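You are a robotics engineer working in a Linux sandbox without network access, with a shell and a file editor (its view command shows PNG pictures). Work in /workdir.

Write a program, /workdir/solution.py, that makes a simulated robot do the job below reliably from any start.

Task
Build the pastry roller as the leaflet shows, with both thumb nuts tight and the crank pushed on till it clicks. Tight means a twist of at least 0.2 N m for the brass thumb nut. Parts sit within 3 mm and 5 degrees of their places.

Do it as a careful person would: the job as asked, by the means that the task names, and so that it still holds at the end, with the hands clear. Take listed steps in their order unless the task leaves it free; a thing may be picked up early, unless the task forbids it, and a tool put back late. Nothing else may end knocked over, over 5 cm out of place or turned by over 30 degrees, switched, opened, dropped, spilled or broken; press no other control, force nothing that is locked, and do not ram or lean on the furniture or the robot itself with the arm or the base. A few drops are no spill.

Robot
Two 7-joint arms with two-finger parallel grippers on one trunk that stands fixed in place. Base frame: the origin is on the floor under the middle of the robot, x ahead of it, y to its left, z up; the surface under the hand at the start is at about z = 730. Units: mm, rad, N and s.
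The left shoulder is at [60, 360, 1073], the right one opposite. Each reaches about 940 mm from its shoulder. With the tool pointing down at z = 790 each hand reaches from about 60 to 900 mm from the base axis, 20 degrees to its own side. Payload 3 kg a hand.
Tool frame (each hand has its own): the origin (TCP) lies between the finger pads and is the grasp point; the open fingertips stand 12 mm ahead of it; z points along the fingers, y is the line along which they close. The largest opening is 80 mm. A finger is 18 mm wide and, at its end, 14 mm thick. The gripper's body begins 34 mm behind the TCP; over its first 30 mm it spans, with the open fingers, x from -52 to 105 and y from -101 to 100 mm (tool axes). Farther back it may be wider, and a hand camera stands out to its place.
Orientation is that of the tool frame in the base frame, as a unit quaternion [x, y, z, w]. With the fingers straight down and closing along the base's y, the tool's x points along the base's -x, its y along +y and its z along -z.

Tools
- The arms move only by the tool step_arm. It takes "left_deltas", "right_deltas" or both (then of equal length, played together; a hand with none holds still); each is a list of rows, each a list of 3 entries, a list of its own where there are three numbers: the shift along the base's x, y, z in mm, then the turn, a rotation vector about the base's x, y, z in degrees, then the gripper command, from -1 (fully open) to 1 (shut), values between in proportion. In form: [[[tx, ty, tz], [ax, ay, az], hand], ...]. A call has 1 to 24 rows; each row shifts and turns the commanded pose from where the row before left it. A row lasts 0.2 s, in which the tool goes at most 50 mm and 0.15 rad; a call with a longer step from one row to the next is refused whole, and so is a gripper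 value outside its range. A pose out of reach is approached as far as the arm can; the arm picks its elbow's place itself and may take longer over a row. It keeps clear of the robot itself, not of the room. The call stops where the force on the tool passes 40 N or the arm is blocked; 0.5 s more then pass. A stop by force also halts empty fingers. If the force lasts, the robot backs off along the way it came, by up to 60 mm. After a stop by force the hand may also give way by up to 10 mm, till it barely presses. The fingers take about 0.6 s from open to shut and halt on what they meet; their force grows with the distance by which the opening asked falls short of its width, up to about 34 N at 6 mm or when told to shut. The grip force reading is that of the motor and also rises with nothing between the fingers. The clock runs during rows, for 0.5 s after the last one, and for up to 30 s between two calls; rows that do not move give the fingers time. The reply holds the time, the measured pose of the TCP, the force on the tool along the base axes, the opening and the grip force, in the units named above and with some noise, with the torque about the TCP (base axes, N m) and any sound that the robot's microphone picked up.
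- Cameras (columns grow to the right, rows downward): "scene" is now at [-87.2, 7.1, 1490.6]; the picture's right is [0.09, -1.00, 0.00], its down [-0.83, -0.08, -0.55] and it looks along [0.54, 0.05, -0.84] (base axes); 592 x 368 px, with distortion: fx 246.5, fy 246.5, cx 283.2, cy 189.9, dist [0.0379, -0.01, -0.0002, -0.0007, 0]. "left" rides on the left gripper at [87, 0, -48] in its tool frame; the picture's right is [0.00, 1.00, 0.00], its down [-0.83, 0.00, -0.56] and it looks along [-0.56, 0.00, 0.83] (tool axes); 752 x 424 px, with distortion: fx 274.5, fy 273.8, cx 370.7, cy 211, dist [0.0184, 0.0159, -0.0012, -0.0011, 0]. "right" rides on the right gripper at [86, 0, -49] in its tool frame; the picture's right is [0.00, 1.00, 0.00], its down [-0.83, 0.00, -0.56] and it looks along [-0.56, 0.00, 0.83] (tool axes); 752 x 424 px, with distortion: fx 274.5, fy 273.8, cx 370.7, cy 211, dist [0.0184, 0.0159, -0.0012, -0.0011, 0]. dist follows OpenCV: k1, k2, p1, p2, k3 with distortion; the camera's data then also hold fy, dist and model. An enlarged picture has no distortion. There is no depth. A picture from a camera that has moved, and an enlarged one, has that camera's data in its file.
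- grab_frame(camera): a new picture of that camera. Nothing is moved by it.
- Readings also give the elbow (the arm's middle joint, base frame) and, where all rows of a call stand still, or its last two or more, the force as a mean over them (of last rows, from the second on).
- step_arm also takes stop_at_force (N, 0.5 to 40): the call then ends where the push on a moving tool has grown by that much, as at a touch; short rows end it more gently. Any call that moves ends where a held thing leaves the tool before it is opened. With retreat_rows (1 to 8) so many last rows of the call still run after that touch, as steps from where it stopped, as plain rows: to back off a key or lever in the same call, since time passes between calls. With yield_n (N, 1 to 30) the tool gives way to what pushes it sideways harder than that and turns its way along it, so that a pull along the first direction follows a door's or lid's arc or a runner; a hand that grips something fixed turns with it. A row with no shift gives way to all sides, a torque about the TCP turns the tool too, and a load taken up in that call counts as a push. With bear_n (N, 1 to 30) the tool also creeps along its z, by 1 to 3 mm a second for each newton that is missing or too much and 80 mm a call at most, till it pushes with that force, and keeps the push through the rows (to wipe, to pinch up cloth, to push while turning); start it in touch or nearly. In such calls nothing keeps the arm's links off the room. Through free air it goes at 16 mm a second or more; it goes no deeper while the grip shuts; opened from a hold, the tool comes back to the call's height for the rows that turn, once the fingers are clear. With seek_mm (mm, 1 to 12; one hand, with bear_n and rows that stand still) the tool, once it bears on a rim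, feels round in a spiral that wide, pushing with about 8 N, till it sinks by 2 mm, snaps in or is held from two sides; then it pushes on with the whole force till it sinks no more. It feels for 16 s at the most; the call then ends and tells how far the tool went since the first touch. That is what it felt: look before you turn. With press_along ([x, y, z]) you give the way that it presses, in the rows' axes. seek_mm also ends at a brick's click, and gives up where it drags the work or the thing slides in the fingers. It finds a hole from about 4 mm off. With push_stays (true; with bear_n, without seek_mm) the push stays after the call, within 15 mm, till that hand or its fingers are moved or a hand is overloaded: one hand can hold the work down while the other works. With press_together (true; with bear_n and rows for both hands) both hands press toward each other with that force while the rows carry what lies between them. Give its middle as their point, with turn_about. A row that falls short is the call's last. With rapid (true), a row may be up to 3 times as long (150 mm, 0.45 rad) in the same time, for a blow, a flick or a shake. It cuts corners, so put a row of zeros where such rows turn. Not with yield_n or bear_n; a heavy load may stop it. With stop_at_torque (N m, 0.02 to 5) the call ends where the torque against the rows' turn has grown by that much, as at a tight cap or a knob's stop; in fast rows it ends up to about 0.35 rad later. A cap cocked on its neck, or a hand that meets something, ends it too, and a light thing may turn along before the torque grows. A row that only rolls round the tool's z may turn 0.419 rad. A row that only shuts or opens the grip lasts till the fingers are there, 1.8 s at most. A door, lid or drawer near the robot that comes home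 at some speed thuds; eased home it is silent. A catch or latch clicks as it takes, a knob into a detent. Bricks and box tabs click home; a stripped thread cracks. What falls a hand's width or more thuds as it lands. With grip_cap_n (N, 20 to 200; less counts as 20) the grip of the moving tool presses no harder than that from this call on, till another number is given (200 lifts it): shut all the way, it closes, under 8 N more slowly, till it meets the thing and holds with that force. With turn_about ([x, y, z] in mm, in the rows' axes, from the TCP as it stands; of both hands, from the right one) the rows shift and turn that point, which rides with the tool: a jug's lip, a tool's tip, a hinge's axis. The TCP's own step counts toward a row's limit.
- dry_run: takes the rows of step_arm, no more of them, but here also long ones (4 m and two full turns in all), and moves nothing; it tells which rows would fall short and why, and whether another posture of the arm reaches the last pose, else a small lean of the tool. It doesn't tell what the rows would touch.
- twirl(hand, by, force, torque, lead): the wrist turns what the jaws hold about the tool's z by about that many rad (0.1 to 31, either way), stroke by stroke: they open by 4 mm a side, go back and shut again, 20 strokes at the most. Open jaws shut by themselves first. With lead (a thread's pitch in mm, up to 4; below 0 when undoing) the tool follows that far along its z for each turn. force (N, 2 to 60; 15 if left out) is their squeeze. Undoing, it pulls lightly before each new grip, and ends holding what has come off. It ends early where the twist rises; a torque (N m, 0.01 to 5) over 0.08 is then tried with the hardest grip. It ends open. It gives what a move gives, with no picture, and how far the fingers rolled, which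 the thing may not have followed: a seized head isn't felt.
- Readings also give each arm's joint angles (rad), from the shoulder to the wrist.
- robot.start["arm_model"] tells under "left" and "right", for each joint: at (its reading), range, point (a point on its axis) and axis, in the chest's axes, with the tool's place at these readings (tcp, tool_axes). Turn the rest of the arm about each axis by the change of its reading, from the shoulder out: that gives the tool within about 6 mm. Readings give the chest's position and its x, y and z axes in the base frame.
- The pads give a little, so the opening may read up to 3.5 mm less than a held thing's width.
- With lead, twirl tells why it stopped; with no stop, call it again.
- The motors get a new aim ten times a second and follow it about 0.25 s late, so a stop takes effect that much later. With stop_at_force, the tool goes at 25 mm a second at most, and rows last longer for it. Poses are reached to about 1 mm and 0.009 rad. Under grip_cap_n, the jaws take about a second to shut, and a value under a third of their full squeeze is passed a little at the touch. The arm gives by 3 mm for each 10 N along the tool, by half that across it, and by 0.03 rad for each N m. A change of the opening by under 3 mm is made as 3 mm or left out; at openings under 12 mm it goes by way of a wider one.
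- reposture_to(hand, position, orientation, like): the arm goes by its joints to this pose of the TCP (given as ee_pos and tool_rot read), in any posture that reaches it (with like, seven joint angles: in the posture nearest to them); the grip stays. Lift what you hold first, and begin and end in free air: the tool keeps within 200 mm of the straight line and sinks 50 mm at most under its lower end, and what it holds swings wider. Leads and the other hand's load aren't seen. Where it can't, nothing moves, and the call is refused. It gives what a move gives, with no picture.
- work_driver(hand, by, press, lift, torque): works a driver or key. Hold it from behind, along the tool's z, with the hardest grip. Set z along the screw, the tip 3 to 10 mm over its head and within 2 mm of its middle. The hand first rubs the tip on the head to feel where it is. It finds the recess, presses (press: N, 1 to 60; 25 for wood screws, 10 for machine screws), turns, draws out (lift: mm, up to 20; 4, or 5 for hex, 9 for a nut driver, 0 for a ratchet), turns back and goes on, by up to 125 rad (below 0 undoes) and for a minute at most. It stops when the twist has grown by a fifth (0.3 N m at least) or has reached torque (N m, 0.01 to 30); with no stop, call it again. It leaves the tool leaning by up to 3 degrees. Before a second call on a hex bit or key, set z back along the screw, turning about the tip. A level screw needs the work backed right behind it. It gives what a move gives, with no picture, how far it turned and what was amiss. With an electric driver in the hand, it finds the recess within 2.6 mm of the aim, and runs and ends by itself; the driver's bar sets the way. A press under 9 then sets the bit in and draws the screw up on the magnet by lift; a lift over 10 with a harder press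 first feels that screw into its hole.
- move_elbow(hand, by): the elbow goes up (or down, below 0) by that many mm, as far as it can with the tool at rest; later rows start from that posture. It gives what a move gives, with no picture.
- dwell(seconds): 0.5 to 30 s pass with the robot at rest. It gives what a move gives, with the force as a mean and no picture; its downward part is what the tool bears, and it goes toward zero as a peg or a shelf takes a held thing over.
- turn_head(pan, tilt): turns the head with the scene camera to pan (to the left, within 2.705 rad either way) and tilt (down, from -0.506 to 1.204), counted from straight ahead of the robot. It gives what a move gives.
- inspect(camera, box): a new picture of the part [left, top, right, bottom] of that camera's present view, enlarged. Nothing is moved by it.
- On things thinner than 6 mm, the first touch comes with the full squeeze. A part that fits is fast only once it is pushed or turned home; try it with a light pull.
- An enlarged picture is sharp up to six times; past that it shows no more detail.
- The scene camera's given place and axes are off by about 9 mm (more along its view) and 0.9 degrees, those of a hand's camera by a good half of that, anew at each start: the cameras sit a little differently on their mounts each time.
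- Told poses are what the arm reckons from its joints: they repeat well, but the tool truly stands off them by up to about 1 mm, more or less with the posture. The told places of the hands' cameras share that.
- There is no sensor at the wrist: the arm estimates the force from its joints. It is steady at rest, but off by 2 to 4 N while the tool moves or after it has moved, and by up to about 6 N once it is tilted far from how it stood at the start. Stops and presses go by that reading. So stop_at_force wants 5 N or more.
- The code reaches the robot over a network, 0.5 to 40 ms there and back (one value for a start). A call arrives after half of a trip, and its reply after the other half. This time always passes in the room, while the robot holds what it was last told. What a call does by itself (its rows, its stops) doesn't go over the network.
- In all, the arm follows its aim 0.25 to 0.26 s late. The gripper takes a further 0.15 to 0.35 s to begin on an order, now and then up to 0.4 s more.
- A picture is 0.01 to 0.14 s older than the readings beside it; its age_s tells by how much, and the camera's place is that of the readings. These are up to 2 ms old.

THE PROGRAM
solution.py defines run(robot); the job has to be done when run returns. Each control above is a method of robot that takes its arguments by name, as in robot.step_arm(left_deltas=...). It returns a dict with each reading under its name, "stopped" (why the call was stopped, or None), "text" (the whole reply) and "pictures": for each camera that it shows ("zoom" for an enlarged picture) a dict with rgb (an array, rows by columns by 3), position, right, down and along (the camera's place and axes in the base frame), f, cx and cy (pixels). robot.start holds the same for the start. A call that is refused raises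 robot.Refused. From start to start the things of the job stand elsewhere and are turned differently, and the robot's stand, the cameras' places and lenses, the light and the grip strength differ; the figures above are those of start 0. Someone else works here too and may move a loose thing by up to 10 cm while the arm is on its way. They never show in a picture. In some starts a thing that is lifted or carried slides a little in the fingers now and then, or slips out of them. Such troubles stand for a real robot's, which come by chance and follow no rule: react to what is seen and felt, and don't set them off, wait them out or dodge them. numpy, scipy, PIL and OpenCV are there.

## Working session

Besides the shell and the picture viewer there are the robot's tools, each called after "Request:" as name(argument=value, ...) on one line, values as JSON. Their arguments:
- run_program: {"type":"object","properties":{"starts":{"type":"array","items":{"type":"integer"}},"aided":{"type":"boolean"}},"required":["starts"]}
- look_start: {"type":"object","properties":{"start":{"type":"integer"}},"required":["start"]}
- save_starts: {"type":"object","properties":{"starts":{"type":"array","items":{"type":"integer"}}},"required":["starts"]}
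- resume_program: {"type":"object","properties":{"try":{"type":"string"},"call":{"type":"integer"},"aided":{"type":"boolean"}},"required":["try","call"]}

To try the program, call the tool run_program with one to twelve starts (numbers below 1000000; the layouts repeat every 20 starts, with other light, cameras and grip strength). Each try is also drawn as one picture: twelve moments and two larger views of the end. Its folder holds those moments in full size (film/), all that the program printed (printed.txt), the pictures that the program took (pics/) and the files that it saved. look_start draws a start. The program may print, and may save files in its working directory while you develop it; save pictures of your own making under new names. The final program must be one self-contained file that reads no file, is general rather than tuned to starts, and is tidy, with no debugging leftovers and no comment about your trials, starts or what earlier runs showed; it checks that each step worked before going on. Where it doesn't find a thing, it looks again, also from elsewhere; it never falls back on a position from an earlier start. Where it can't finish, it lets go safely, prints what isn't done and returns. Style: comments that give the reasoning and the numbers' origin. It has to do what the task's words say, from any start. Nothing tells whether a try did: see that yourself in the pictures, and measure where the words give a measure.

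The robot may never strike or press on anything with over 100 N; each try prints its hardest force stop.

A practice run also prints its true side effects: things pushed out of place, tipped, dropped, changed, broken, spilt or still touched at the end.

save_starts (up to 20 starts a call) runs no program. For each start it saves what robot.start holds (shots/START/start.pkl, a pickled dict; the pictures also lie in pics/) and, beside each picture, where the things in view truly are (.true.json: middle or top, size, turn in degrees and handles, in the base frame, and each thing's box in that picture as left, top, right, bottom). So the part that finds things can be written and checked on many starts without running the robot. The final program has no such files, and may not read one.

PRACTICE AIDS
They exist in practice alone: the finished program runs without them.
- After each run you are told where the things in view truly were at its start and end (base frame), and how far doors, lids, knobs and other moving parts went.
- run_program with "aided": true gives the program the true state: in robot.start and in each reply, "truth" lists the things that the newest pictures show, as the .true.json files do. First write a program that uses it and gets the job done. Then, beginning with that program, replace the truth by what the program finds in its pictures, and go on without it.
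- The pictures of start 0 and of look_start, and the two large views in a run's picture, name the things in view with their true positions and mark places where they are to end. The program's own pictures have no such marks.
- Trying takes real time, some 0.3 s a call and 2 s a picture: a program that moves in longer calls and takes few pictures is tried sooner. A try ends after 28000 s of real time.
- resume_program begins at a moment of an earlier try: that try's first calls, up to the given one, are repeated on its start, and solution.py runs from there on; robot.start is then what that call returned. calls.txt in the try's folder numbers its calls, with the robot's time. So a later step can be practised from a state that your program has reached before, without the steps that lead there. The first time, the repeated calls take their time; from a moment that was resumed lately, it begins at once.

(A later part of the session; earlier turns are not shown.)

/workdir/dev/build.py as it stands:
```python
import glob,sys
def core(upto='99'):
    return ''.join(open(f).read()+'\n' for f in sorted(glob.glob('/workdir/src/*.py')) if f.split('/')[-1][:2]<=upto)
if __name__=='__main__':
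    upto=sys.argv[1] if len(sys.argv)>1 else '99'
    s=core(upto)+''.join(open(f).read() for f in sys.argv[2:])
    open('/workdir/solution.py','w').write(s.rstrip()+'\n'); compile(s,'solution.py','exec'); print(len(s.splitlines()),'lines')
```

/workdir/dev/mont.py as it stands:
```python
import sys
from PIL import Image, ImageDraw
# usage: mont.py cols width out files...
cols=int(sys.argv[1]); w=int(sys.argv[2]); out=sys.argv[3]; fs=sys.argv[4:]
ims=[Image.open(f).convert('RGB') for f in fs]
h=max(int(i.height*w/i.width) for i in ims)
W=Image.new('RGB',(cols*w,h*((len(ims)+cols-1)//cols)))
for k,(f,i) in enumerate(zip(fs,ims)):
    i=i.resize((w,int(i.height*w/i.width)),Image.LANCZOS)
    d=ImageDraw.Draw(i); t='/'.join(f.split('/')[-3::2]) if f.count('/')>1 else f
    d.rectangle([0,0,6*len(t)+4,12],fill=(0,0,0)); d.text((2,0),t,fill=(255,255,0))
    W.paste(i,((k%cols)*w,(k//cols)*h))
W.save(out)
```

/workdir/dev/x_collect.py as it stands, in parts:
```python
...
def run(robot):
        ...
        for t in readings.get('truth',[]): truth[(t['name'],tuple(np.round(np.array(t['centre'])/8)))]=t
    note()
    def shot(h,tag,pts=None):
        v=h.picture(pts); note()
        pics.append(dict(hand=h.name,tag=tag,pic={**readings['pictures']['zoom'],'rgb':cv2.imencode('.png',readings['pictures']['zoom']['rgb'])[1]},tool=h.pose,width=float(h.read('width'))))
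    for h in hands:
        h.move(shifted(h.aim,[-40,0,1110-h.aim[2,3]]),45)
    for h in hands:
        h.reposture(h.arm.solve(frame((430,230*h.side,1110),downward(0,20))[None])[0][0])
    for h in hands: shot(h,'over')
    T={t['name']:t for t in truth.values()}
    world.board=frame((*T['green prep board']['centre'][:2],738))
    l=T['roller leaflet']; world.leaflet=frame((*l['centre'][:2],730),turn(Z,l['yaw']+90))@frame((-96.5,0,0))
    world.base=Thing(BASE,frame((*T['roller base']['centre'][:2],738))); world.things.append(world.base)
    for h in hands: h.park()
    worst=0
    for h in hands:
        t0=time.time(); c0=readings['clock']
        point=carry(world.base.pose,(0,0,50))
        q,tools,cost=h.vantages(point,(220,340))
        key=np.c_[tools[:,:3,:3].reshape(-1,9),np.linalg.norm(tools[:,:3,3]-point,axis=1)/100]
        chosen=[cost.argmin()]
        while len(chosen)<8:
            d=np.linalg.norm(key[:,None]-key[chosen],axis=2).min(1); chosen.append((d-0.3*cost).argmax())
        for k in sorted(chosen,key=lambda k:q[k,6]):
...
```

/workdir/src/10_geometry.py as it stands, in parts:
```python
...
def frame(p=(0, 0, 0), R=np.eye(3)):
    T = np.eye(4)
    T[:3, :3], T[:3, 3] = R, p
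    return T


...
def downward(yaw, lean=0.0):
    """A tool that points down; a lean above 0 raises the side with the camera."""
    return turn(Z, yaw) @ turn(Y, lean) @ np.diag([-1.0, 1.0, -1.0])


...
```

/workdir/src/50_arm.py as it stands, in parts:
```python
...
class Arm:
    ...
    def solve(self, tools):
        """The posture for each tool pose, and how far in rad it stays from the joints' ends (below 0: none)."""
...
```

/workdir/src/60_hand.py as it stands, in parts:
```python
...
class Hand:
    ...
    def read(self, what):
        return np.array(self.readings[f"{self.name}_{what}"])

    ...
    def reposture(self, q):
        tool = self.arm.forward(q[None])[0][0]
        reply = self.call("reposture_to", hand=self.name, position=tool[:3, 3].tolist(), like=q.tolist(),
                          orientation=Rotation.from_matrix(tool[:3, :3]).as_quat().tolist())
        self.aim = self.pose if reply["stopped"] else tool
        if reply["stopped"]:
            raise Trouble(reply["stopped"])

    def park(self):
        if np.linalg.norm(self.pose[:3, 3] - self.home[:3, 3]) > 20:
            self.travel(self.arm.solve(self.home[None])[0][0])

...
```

View /tmp/l.png

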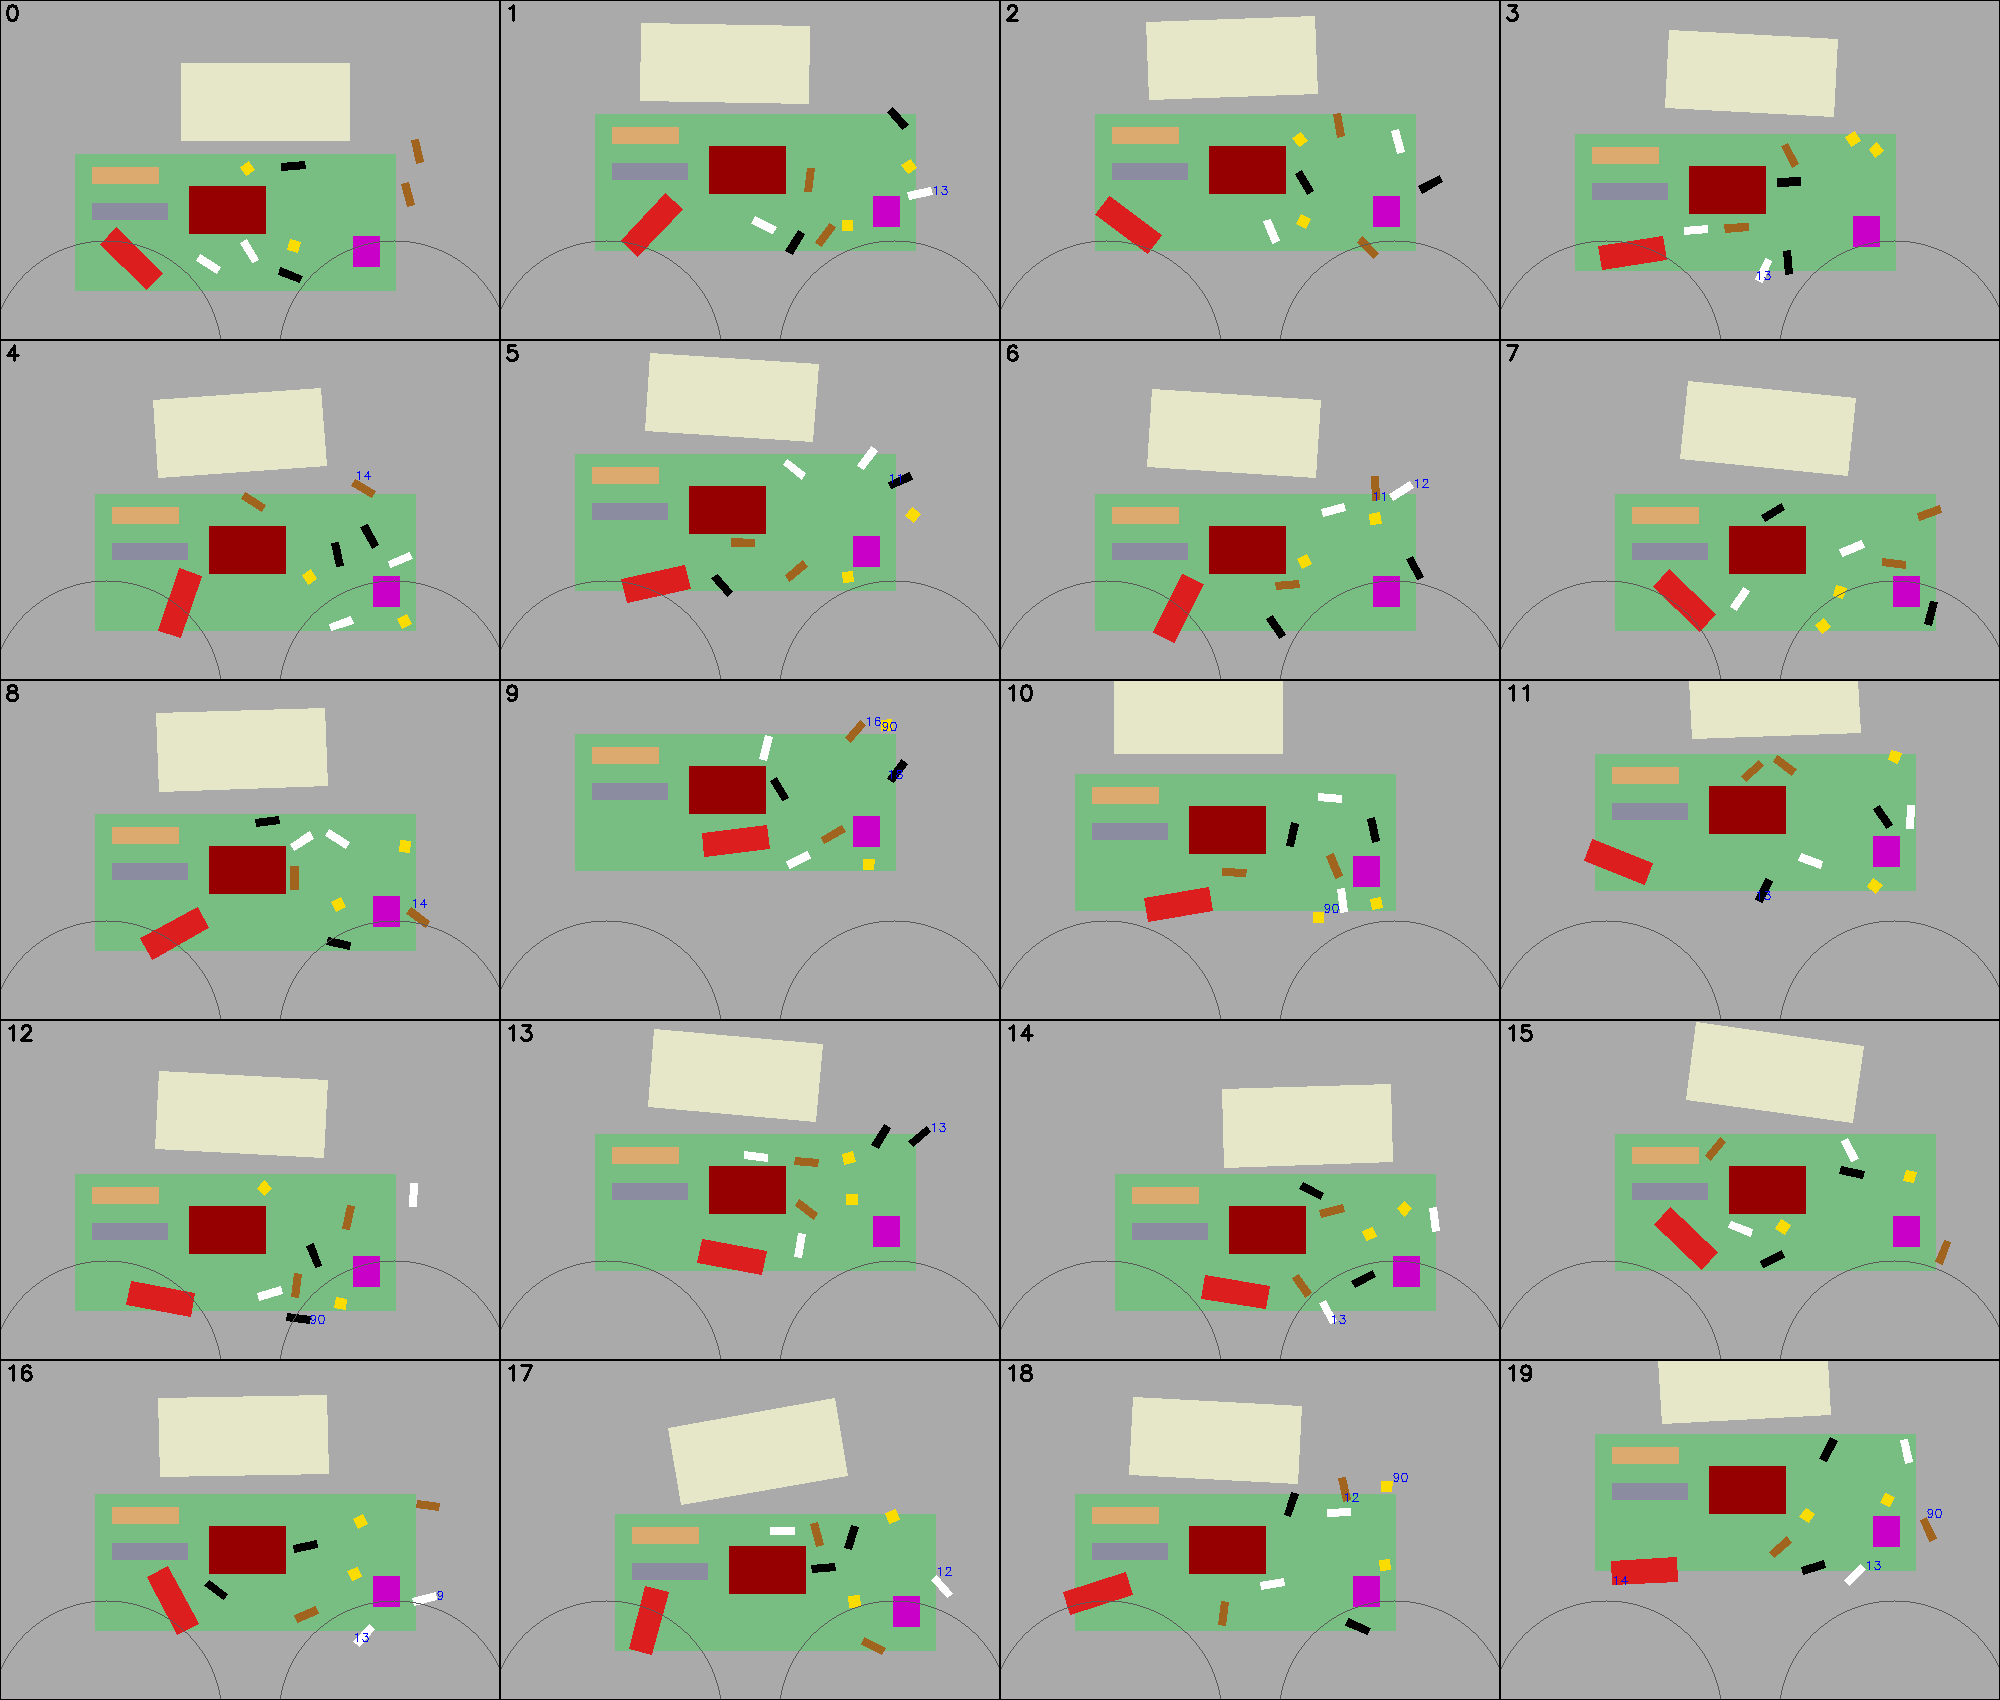

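```bash
cd /workdir && python dev/mont.py 2 752 /tmp/a.png runs/015_start9/pics/000_scene.png runs/015_start9/pics/005_zoom.png runs/015_start9/pics/006_zoom.png runs/015_start11/pics/005_zoom.png runs/015_start11/pics/000_scene.png runs/015_start4/pics/000_scene.png
```

```text
(no output)
```

View /tmp/a.png

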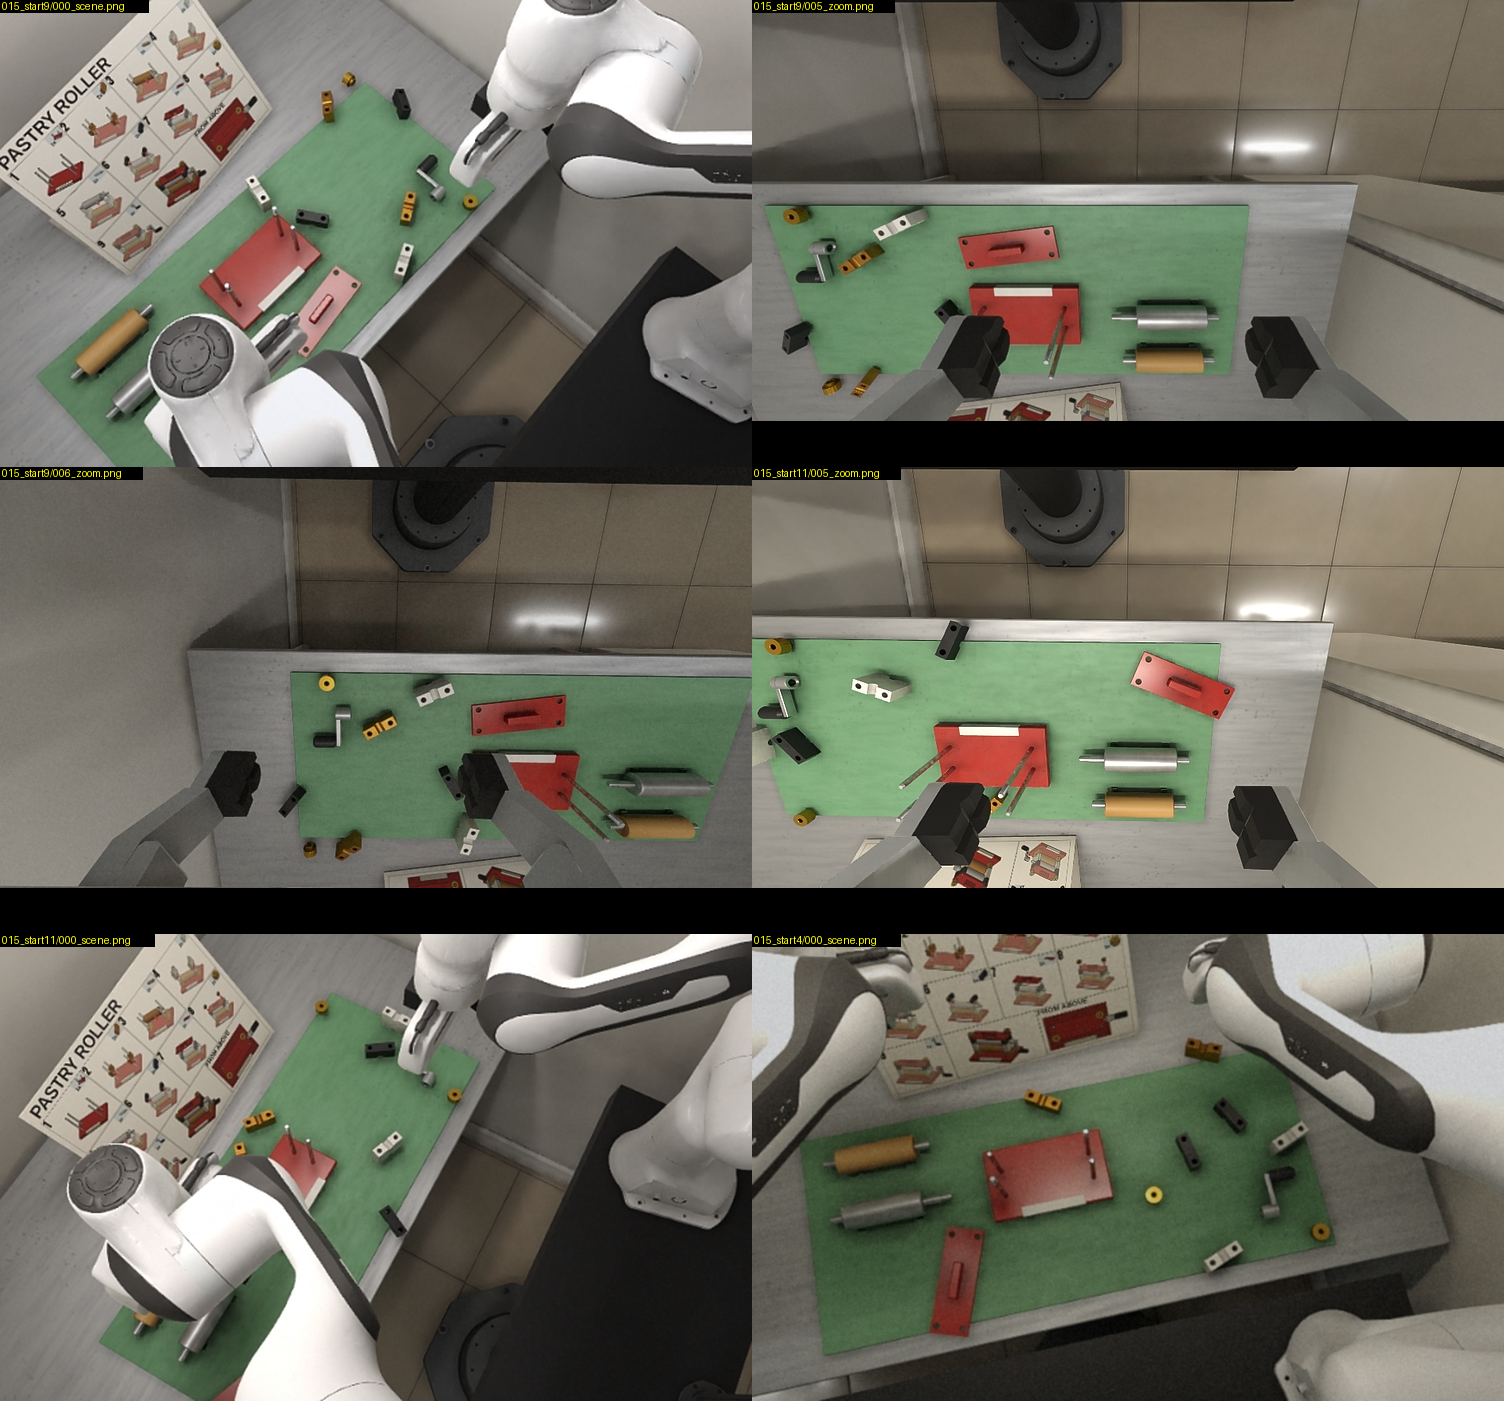

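```bash
cd /workdir && python - <<'E'
s=open('dev/x_collect.py').read()
s=s.replace("frame((430,230*h.side,1110),downward(0,20))","frame((450,200*h.side,1110),downward(0,45))")
s=s.replace("    for h in hands: h.park()\n    worst=0","    for h in hands: h.park()\n    robot.turn_head(pan=0,tilt=0.9); r=robot.inspect(camera='scene',box=[0,0,592,368]); pics.append(dict(hand='scene',tag='head',pic={**r['pictures']['zoom'],'rgb':cv2.imencode('.png',r['pictures']['zoom']['rgb'])[1]}))\n    worst=0")
open('dev/x_collect.py','w').write(s)
E
python dev/build.py 69 dev/x_collect.py
```

```text
864 lines
```

Request:
run_program(starts=[9,13,14,15,16,17,18,19], aided=true)

```text
start 9: the program crashed; ended at 6 s after 6 calls; force stops 0; side effects: none; picture: runs/016_start9/film.png
truly, at the start (base frame, mm): bronze seat block middle [564.0, -208.0, 752.0], turned -150.0 degrees; bronze seat block middle [821.0, -264.0, 751.0], turned -131.0 degrees; white spacer block middle [780.0, -40.0, 759.0], turned 76.0 degrees; white spacer block middle [500.0, -122.0, 759.0], turned -156.0 degrees; black cover block middle [677.0, -74.0, 751.0], turned -58.0 degrees; black cover block middle [722.0, -368.0, 750.0], turned 53.0 degrees; wooden roller middle [761.0, 312.0, 758.0], turned -180.0 degrees; steel drive roller middle [671.0, 301.0, 758.0], turned 180.0 degrees; red top plate middle [548.0, 36.0, 750.0], turned -83.0 degrees; brass thumb nut middle [489.0, -297.0, 748.0], turned -92.0 degrees; brass thumb nut middle [837.0, -342.0, 743.0], turned 93.0 degrees; roller crank middle [572.0, -291.0, 749.0], turned 0.0 degrees; roller base middle [675.0, 57.0, 806.0], turned -90.0 degrees; green prep board middle [645.0, 37.0, 737.0], turned -90.0 degrees
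truly, at the end (base frame, mm): bronze seat block middle [564.0, -208.0, 752.0], turned -150.0 degrees; bronze seat block middle [821.0, -264.0, 751.0], turned -131.0 degrees; white spacer block middle [780.0, -40.0, 759.0], turned 76.0 degrees; white spacer block middle [500.0, -122.0, 759.0], turned -156.0 degrees; black cover block middle [677.0, -74.0, 751.0], turned -58.0 degrees; black cover block middle [722.0, -368.0, 750.0], turned 53.0 degrees; wooden roller middle [761.0, 312.0, 758.0], turned -180.0 degrees; steel drive roller middle [671.0, 301.0, 758.0], turned 180.0 degrees; red top plate middle [548.0, 36.0, 750.0], turned -83.0 degrees; brass thumb nut middle [489.0, -297.0, 748.0], turned -92.0 degrees; brass thumb nut middle [837.0, -342.0, 743.0], turned 93.0 degrees; roller crank middle [572.0, -291.0, 749.0], turned 0.0 degrees; roller base middle [675.0, 57.0, 806.0], turned -90.0 degrees
Traceback (most recent call last):
  File "solution.py", line 832, in run
    l=T['roller leaflet']; world.leaflet=frame((*l['centre'][:2],730),turn(Z,l['yaw']+90))@frame((-96.5,0,0))
      ~^^^^^^^^^^^^^^^^^^
KeyError: 'roller leaflet'

start 13: the program crashed; ended at 10 s after 9 calls; force stops 0; side effects: none; picture: runs/016_start13/film.png
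truly, at the start (base frame, mm): bronze seat block middle [476.0, -141.0, 752.0], turned 142.0 degrees; bronze seat block middle [595.0, -141.0, 752.0], turned 177.0 degrees; white spacer block middle [609.0, -15.0, 759.0], turned 173.0 degrees; white spacer block middle [386.0, -125.0, 759.0], turned 79.0 degrees; black cover block middle [659.0, -328.0, 751.0], turned 58.0 degrees; black cover block middle [659.0, -424.0, 749.0], turned -140.0 degrees; wooden roller middle [611.0, 262.0, 758.0], turned -180.0 degrees; steel drive roller middle [521.0, 251.0, 758.0], turned 180.0 degrees; red top plate middle [358.0, 45.0, 750.0], turned 79.0 degrees; brass thumb nut middle [605.0, -247.0, 748.0], turned -167.0 degrees; brass thumb nut middle [501.0, -255.0, 748.0], turned 90.0 degrees; roller crank middle [422.0, -341.0, 749.0], turned 0.0 degrees; roller leaflet middle [811.0, 37.0, 863.0], turned -95.0 degrees; roller base middle [525.0, 7.0, 806.0], turned -90.0 degrees; green prep board middle [495.0, -13.0, 737.0], turned -90.0 degrees
truly, at the end (base frame, mm): bronze seat block middle [476.0, -141.0, 752.0], turned 142.0 degrees; bronze seat block middle [595.0, -141.0, 752.0], turned 177.0 degrees; white spacer block middle [609.0, -15.0, 759.0], turned 173.0 degrees; white spacer block middle [386.0, -125.0, 759.0], turned 79.0 degrees; black cover block middle [659.0, -328.0, 751.0], turned 58.0 degrees; black cover block middle [659.0, -424.0, 749.0], turned -140.0 degrees; wooden roller middle [611.0, 262.0, 758.0], turned -180.0 degrees; steel drive roller middle [521.0, 251.0, 758.0], turned 180.0 degrees; red top plate middle [358.0, 45.0, 750.0], turned 79.0 degrees; brass thumb nut middle [605.0, -247.0, 748.0], turned -167.0 degrees; brass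 thumb nut middle [501.0, -255.0, 748.0], turned 90.0 degrees; roller crank middle [422.0, -341.0, 749.0], turned 0.0 degrees
Traceback (most recent call last):
  File "solution.py", line 835, in run
    robot.turn_head(pan=0,tilt=0.9); r=robot.inspect(camera='scene',box=[0,0,592,368]); pics.append(dict(hand='scene',tag='head',pic={**r['pictures']['zoom'],'rgb':cv2.imencode('.png',r['pictures']['zoom']['rgb'])[1]}))
    ~~~~~~~~~~~~~~~^^^^^^^^^^^^^^^^
Refused: no such method

start 14: the program crashed; ended at 10 s after 9 calls; force stops 0; side effects: none; picture: runs/016_start14/film.png
truly, at the start (base frame, mm): bronze seat block middle [286.0, -130.0, 752.0], turned -54.0 degrees; bronze seat block middle [473.0, -205.0, 752.0], turned 14.0 degrees; white spacer block middle [452.0, -461.0, 759.0], turned -81.0 degrees; white spacer block middle [220.0, -195.0, 757.0], turned 119.0 degrees; black cover block middle [302.0, -284.0, 751.0], turned -151.0 degrees; black cover block middle [523.0, -154.0, 751.0], turned -28.0 degrees; wooden roller middle [511.0, 212.0, 758.0], turned -180.0 degrees; steel drive roller middle [421.0, 201.0, 758.0], turned 180.0 degrees; red top plate middle [269.0, 37.0, 750.0], turned 81.0 degrees; brass thumb nut middle [478.0, -386.0, 748.0], turned 46.0 degrees; brass thumb nut middle [415.0, -299.0, 748.0], turned -159.0 degrees; roller crank middle [322.0, -391.0, 749.0], turned 0.0 degrees; roller base middle [425.0, -43.0, 806.0], turned -90.0 degrees; green prep board middle [395.0, -63.0, 737.0], turned -90.0 degrees; roller leaflet middle [686.0, -144.0, 863.0], turned -88.0 degrees
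truly, at the end (base frame, mm): bronze seat block middle [286.0, -130.0, 752.0], turned -54.0 degrees; bronze seat block middle [473.0, -205.0, 752.0], turned 14.0 degrees; white spacer block middle [452.0, -461.0, 759.0], turned -81.0 degrees; white spacer block middle [220.0, -195.0, 757.0], turned 119.0 degrees; black cover block middle [302.0, -284.0, 751.0], turned -151.0 degrees; black cover block middle [523.0, -154.0, 751.0], turned -28.0 degrees; wooden roller middle [511.0, 212.0, 758.0], turned -180.0 degrees; steel drive roller middle [421.0, 201.0, 758.0], turned 180.0 degrees; red top plate middle [269.0, 37.0, 750.0], turned 81.0 degrees; brass thumb nut middle [478.0, -386.0, 748.0], turned 46.0 degrees; brass thumb nut middle [415.0, -299.0, 748.0], turned -159.0 degrees; roller crank middle [322.0, -391.0, 749.0], turned 0.0 degrees
Traceback (most recent call last):
  File "solution.py", line 835, in run
    robot.turn_head(pan=0,tilt=0.9); r=robot.inspect(camera='scene',box=[0,0,592,368]); pics.append(dict(hand='scene',tag='head',pic={**r['pictures']['zoom'],'rgb':cv2.imencode('.png',r['pictures']['zoom']['rgb'])[1]}))
    ~~~~~~~~~~~~~~~^^^^^^^^^^^^^^^^
Refused: no such method

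start 15: the program crashed; ended at 10 s after 9 calls; force stops 0; side effects: none; picture: runs/016_start15/film.png
truly, at the start (base frame, mm): bronze seat block middle [627.0, 86.0, 752.0], turned 50.0 degrees; bronze seat block middle [369.0, -483.0, 744.0], turned 68.0 degrees; white spacer block middle [428.0, 23.0, 759.0], turned -22.0 degrees; white spacer block middle [625.0, -249.0, 759.0], turned -63.0 degrees; black cover block middle [352.0, -56.0, 751.0], turned 27.0 degrees; black cover block middle [568.0, -255.0, 751.0], turned 168.0 degrees; wooden roller middle [611.0, 212.0, 758.0], turned 180.0 degrees; steel drive roller middle [521.0, 201.0, 758.0], turned 180.0 degrees; red top plate middle [403.0, 160.0, 750.0], turned 46.0 degrees; brass thumb nut middle [559.0, -400.0, 748.0], turned -105.0 degrees; brass thumb nut middle [432.0, -83.0, 748.0], turned 145.0 degrees; roller crank middle [421.0, -391.0, 749.0], turned 0.0 degrees; roller leaflet middle [818.0, -62.0, 863.0], turned -98.0 degrees; green prep board middle [495.0, -63.0, 737.0], turned -90.0 degrees; roller base middle [525.0, -43.0, 806.0], turned -90.0 degrees
truly, at the end (base frame, mm): bronze seat block middle [627.0, 86.0, 752.0], turned 50.0 degrees; bronze seat block middle [369.0, -483.0, 744.0], turned 68.0 degrees; white spacer block middle [428.0, 23.0, 759.0], turned -22.0 degrees; white spacer block middle [625.0, -249.0, 759.0], turned -63.0 degrees; black cover block middle [352.0, -56.0, 751.0], turned 27.0 degrees; black cover block middle [568.0, -255.0, 751.0], turned 168.0 degrees; wooden roller middle [611.0, 212.0, 758.0], turned 180.0 degrees; steel drive roller middle [521.0, 201.0, 758.0], turned 180.0 degrees; red top plate middle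 [403.0, 160.0, 750.0], turned 46.0 degrees; brass thumb nut middle [559.0, -400.0, 748.0], turned -105.0 degrees; brass thumb nut middle [432.0, -83.0, 748.0], turned 145.0 degrees; roller crank middle [421.0, -391.0, 749.0], turned 0.0 degrees
Traceback (most recent call last):
  File "solution.py", line 835, in run
    robot.turn_head(pan=0,tilt=0.9); r=robot.inspect(camera='scene',box=[0,0,592,368]); pics.append(dict(hand='scene',tag='head',pic={**r['pictures']['zoom'],'rgb':cv2.imencode('.png',r['pictures']['zoom']['rgb'])[1]}))
    ~~~~~~~~~~~~~~~^^^^^^^^^^^^^^^^
Refused: no such method

start 16: the program crashed; ended at 10 s after 9 calls; force stops 0; side effects: none; picture: runs/016_start16/film.png
truly, at the start (base frame, mm): bronze seat block middle [587.0, -445.0, 744.0], turned 172.0 degrees; bronze seat block middle [314.0, -141.0, 752.0], turned -157.0 degrees; white spacer block middle [261.0, -286.0, 756.0], turned 48.0 degrees; white spacer block middle [353.0, -437.0, 755.0], turned -166.0 degrees; black cover block middle [375.0, 84.0, 751.0], turned -37.0 degrees; black cover block middle [484.0, -139.0, 751.0], turned -169.0 degrees; wooden roller middle [561.0, 262.0, 758.0], turned -180.0 degrees; steel drive roller middle [471.0, 251.0, 758.0], turned 180.0 degrees; red top plate middle [349.0, 193.0, 750.0], turned 28.0 degrees; brass thumb nut middle [546.0, -276.0, 748.0], turned 32.0 degrees; brass thumb nut middle [415.0, -262.0, 748.0], turned 113.0 degrees; roller crank middle [372.0, -341.0, 749.0], turned 0.0 degrees; roller base middle [475.0, 7.0, 806.0], turned -90.0 degrees; green prep board middle [445.0, -13.0, 737.0], turned -90.0 degrees; roller leaflet middle [760.0, 16.0, 863.0], turned -89.0 degrees
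truly, at the end (base frame, mm): bronze seat block middle [587.0, -445.0, 744.0], turned 172.0 degrees; bronze seat block middle [314.0, -141.0, 752.0], turned -157.0 degrees; white spacer block middle [261.0, -286.0, 756.0], turned 48.0 degrees; white spacer block middle [353.0, -437.0, 755.0], turned -166.0 degrees; black cover block middle [375.0, 84.0, 751.0], turned -37.0 degrees; black cover block middle [484.0, -139.0, 751.0], turned -169.0 degrees; wooden roller middle [561.0, 262.0, 758.0], turned -180.0 degrees; steel drive roller middle [471.0, 251.0, 758.0], turned 180.0 degrees; red top plate middle [349.0, 193.0, 750.0], turned 28.0 degrees; brass thumb nut middle [546.0, -276.0, 748.0], turned 32.0 degrees; brass thumb nut middle [415.0, -262.0, 748.0], turned 113.0 degrees; roller crank middle [372.0, -341.0, 749.0], turned 0.0 degrees
Traceback (most recent call last):
  File "solution.py", line 835, in run
    robot.turn_head(pan=0,tilt=0.9); r=robot.inspect(camera='scene',box=[0,0,592,368]); pics.append(dict(hand='scene',tag='head',pic={**r['pictures']['zoom'],'rgb':cv2.imencode('.png',r['pictures']['zoom']['rgb'])[1]}))
    ~~~~~~~~~~~~~~~^^^^^^^^^^^^^^^^
Refused: no such method

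start 17: the program crashed; ended at 10 s after 9 calls; force stops 0; side effects: none; picture: runs/016_start17/film.png
truly, at the start (base frame, mm): bronze seat block middle [234.0, -308.0, 752.0], turned -27.0 degrees; bronze seat block middle [513.0, -168.0, 752.0], turned 106.0 degrees; white spacer block middle [383.0, -480.0, 756.0], turned -48.0 degrees; white spacer block middle [522.0, -81.0, 759.0], turned 180.0 degrees; black cover block middle [506.0, -253.0, 751.0], turned 73.0 degrees; black cover block middle [429.0, -184.0, 751.0], turned 5.0 degrees; wooden roller middle [511.0, 212.0, 758.0], turned -180.0 degrees; steel drive roller middle [421.0, 201.0, 758.0], turned 180.0 degrees; red top plate middle [299.0, 253.0, 750.0], turned 165.0 degrees; brass thumb nut middle [346.0, -261.0, 748.0], turned -85.0 degrees; brass thumb nut middle [559.0, -356.0, 748.0], turned -66.0 degrees; roller crank middle [322.0, -391.0, 749.0], turned 0.0 degrees; roller leaflet middle [721.0, -20.0, 863.0], turned -80.0 degrees; roller base middle [425.0, -43.0, 806.0], turned -90.0 degrees; green prep board middle [395.0, -63.0, 737.0], turned -90.0 degrees
truly, at the end (base frame, mm): bronze seat block middle [234.0, -308.0, 752.0], turned -27.0 degrees; bronze seat block middle [513.0, -168.0, 752.0], turned 106.0 degrees; white spacer block middle [383.0, -480.0, 756.0], turned -48.0 degrees; white spacer block middle [522.0, -81.0, 759.0], turned 180.0 degrees; black cover block middle [506.0, -253.0, 751.0], turned 73.0 degrees; black cover block middle [429.0, -184.0, 751.0], turned 5.0 degrees; wooden roller middle [511.0, 212.0, 758.0], turned -180.0 degrees; steel drive roller middle [421.0, 201.0, 758.0], turned 180.0 degrees; red top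 plate middle [299.0, 253.0, 750.0], turned 165.0 degrees; brass thumb nut middle [346.0, -261.0, 748.0], turned -85.0 degrees; brass thumb nut middle [559.0, -356.0, 748.0], turned -66.0 degrees; roller crank middle [322.0, -391.0, 749.0], turned 0.0 degrees
Traceback (most recent call last):
  File "solution.py", line 835, in run
    robot.turn_head(pan=0,tilt=0.9); r=robot.inspect(camera='scene',box=[0,0,592,368]); pics.append(dict(hand='scene',tag='head',pic={**r['pictures']['zoom'],'rgb':cv2.imencode('.png',r['pictures']['zoom']['rgb'])[1]}))
    ~~~~~~~~~~~~~~~^^^^^^^^^^^^^^^^
Refused: no such method

start 18: the program crashed; ended at 10 s after 9 calls; force stops 0; side effects: none; picture: runs/016_start18/film.png
truly, at the start (base frame, mm): bronze seat block middle [316.0, 67.0, 752.0], turned 82.0 degrees; bronze seat block middle [627.0, -237.0, 750.0], turned 103.0 degrees; white spacer block middle [569.0, -223.0, 759.0], turned 1.0 degrees; white spacer block middle [389.0, -56.0, 759.0], turned 10.0 degrees; black cover block middle [283.0, -270.0, 751.0], turned 156.0 degrees; black cover block middle [589.0, -103.0, 751.0], turned 71.0 degrees; wooden roller middle [561.0, 312.0, 758.0], turned 180.0 degrees; steel drive roller middle [471.0, 301.0, 758.0], turned 180.0 degrees; red top plate middle [367.0, 380.0, 750.0], turned 108.0 degrees; brass thumb nut middle [634.0, -342.0, 743.0], turned -92.0 degrees; brass thumb nut middle [437.0, -337.0, 748.0], turned 95.0 degrees; roller crank middle [371.0, -291.0, 749.0], turned 0.0 degrees; roller leaflet middle [749.0, 86.0, 863.0], turned -93.0 degrees; roller base middle [475.0, 57.0, 806.0], turned -90.0 degrees; green prep board middle [445.0, 37.0, 737.0], turned -90.0 degrees
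truly, at the end (base frame, mm): bronze seat block middle [316.0, 67.0, 752.0], turned 82.0 degrees; bronze seat block middle [627.0, -237.0, 750.0], turned 103.0 degrees; white spacer block middle [569.0, -223.0, 759.0], turned 1.0 degrees; white spacer block middle [389.0, -56.0, 759.0], turned 10.0 degrees; black cover block middle [283.0, -270.0, 751.0], turned 156.0 degrees; black cover block middle [589.0, -103.0, 751.0], turned 71.0 degrees; wooden roller middle [561.0, 312.0, 758.0], turned 180.0 degrees; steel drive roller middle [471.0, 301.0, 758.0], turned 180.0 degrees; red top plate middle [367.0, 380.0, 750.0], turned 108.0 degrees; brass thumb nut middle [634.0, -342.0, 743.0], turned -92.0 degrees; brass thumb nut middle [437.0, -337.0, 748.0], turned 95.0 degrees; roller crank middle [371.0, -291.0, 749.0], turned 0.0 degrees
Traceback (most recent call last):
  File "solution.py", line 835, in run
    robot.turn_head(pan=0,tilt=0.9); r=robot.inspect(camera='scene',box=[0,0,592,368]); pics.append(dict(hand='scene',tag='head',pic={**r['pictures']['zoom'],'rgb':cv2.imencode('.png',r['pictures']['zoom']['rgb'])[1]}))
    ~~~~~~~~~~~~~~~^^^^^^^^^^^^^^^^
Refused: no such method

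start 19: the program crashed; ended at 10 s after 9 calls; force stops 0; side effects: none; picture: runs/016_start19/film.png
truly, at the start (base frame, mm): bronze seat block middle [482.0, -76.0, 752.0], turned -139.0 degrees; bronze seat block middle [526.0, -446.0, 739.0], turned -66.0 degrees; white spacer block middle [412.0, -263.0, 756.0], turned -135.0 degrees; white spacer block middle [722.0, -391.0, 759.0], turned -79.0 degrees; black cover block middle [432.0, -158.0, 751.0], turned 18.0 degrees; black cover block middle [726.0, -196.0, 751.0], turned -118.0 degrees; wooden roller middle [711.0, 262.0, 758.0], turned 180.0 degrees; steel drive roller middle [621.0, 251.0, 758.0], turned 180.0 degrees; red top plate middle [422.0, 264.0, 750.0], turned 93.0 degrees; brass thumb nut middle [561.0, -143.0, 748.0], turned 144.0 degrees; brass thumb nut middle [600.0, -344.0, 748.0], turned -26.0 degrees; roller crank middle [521.0, -341.0, 749.0], turned 0.0 degrees; roller base middle [625.0, 7.0, 806.0], turned -90.0 degrees; green prep board middle [595.0, -13.0, 737.0], turned -90.0 degrees; roller leaflet middle [899.0, 14.0, 863.0], turned -87.0 degrees
truly, at the end (base frame, mm): bronze seat block middle [482.0, -76.0, 752.0], turned -139.0 degrees; bronze seat block middle [526.0, -446.0, 739.0], turned -66.0 degrees; white spacer block middle [412.0, -263.0, 756.0], turned -135.0 degrees; white spacer block middle [722.0, -391.0, 759.0], turned -79.0 degrees; black cover block middle [432.0, -158.0, 751.0], turned 18.0 degrees; black cover block middle [726.0, -196.0, 751.0], turned -118.0 degrees; wooden roller middle [711.0, 262.0, 758.0], turned 180.0 degrees; steel drive roller middle [621.0, 251.0, 758.0], turned 180.0 degrees; red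 top plate middle [422.0, 264.0, 750.0], turned 93.0 degrees; brass thumb nut middle [561.0, -143.0, 748.0], turned 144.0 degrees; brass thumb nut middle [600.0, -344.0, 748.0], turned -26.0 degrees; roller crank middle [521.0, -341.0, 749.0], turned 0.0 degrees
Traceback (most recent call last):
  File "solution.py", line 835, in run
    robot.turn_head(pan=0,tilt=0.9); r=robot.inspect(camera='scene',box=[0,0,592,368]); pics.append(dict(hand='scene',tag='head',pic={**r['pictures']['zoom'],'rgb':cv2.imencode('.png',r['pictures']['zoom']['rgb'])[1]}))
    ~~~~~~~~~~~~~~~^^^^^^^^^^^^^^^^
Refused: no such method
```

```bash
cd /workdir && python - <<'E'
import re
s=open('dev/x_collect.py').read()
s=''.join(l for l in s.splitlines(True) if 'turn_head' not in l)
s=s.replace("l=T['roller leaflet'];","l=T.get('roller leaflet',dict(centre=[world.board[0,3]+305,50,0],yaw=-90));")
open('dev/x_collect.py','w').write(s)
E
python dev/build.py 69 dev/x_collect.py; python dev/mont.py 2 752 /tmp/a.png runs/016_start9/pics/00[56]_zoom.png runs/016_start14/pics/00[56]_zoom.png runs/016_start17/pics/00[56]_zoom.png
```

```text
863 lines
```

Request:
run_program(starts=[9], aided=true)

```text
start 9: the program ran to its end; ended at 84 s after 70 calls; force stops 0; side effects: none; picture: runs/017_start9/film.png
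truly, at the start (base frame, mm): bronze seat block middle [564.0, -208.0, 752.0], turned -150.0 degrees; bronze seat block middle [821.0, -264.0, 751.0], turned -131.0 degrees; white spacer block middle [780.0, -40.0, 759.0], turned 76.0 degrees; white spacer block middle [500.0, -122.0, 759.0], turned -156.0 degrees; black cover block middle [677.0, -74.0, 751.0], turned -58.0 degrees; black cover block middle [722.0, -368.0, 750.0], turned 53.0 degrees; wooden roller middle [761.0, 312.0, 758.0], turned -180.0 degrees; steel drive roller middle [671.0, 301.0, 758.0], turned 180.0 degrees; red top plate middle [548.0, 36.0, 750.0], turned -83.0 degrees; brass thumb nut middle [489.0, -297.0, 748.0], turned -92.0 degrees; brass thumb nut middle [837.0, -342.0, 743.0], turned 93.0 degrees; roller crank middle [572.0, -291.0, 749.0], turned 0.0 degrees; roller base middle [675.0, 57.0, 806.0], turned -90.0 degrees; green prep board middle [645.0, 37.0, 737.0], turned -90.0 degrees
truly, at the end (base frame, mm): bronze seat block middle [564.0, -208.0, 752.0], turned -150.0 degrees; bronze seat block middle [821.0, -264.0, 751.0], turned -131.0 degrees; white spacer block middle [780.0, -40.0, 759.0], turned 76.0 degrees; white spacer block middle [500.0, -122.0, 759.0], turned -156.0 degrees; black cover block middle [677.0, -74.0, 751.0], turned -58.0 degrees; black cover block middle [722.0, -368.0, 750.0], turned 53.0 degrees; wooden roller middle [761.0, 312.0, 758.0], turned -180.0 degrees; steel drive roller middle [671.0, 301.0, 758.0], turned 180.0 degrees; red top plate middle [548.0, 36.0, 750.0], turned -83.0 degrees; brass thumb nut middle [489.0, -297.0, 748.0], turned -92.0 degrees; brass thumb nut middle [837.0, -342.0, 743.0], turned 93.0 degrees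; roller crank middle [572.0, -291.0, 749.0], turned 0.0 degrees
left 17 19 11 14 worst 0.036
right 17 20 18 21 worst 0.227
```

View /tmp/a.png

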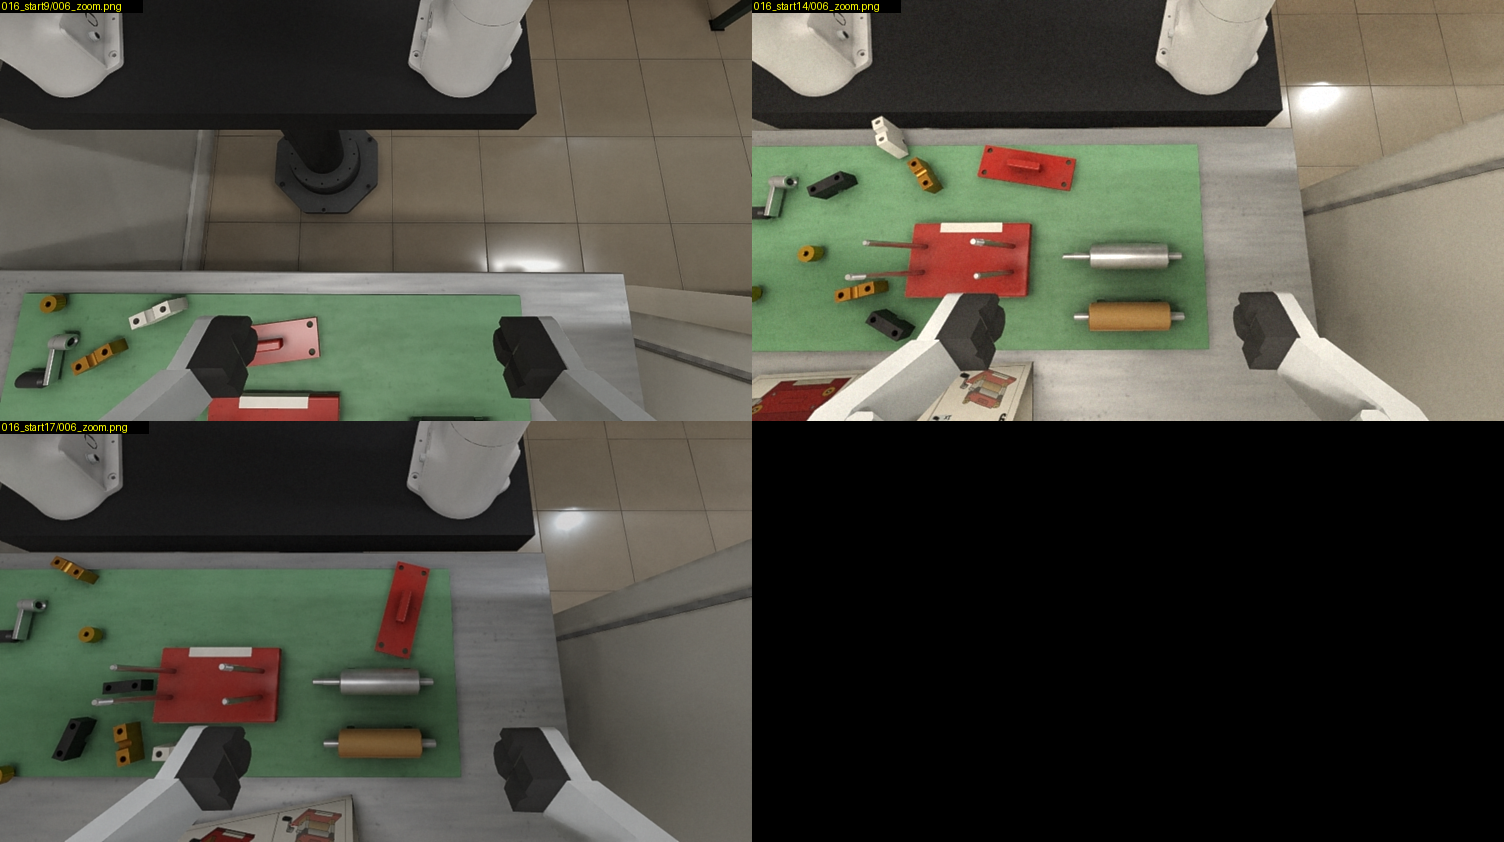

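```bash
cd /workdir && python - <<'E'
s=open('dev/x_collect.py').read()
s=s.replace("""    for h in hands:
        h.reposture(h.arm.solve(frame((450,200*h.side,1110),downward(0,45))[None])[0][0])
    for h in hands: shot(h,'over')
""","""    for lean in (25,-5):
        for h in hands:
            h.reposture(h.arm.solve(frame((450,200*h.side,1110),downward(0,lean))[None])[0][0])
        for h in hands: shot(h,'over')
""")
open('dev/x_collect.py','w').write(s)
E
python dev/build.py 69 dev/x_collect.py
```

```text
864 lines
```

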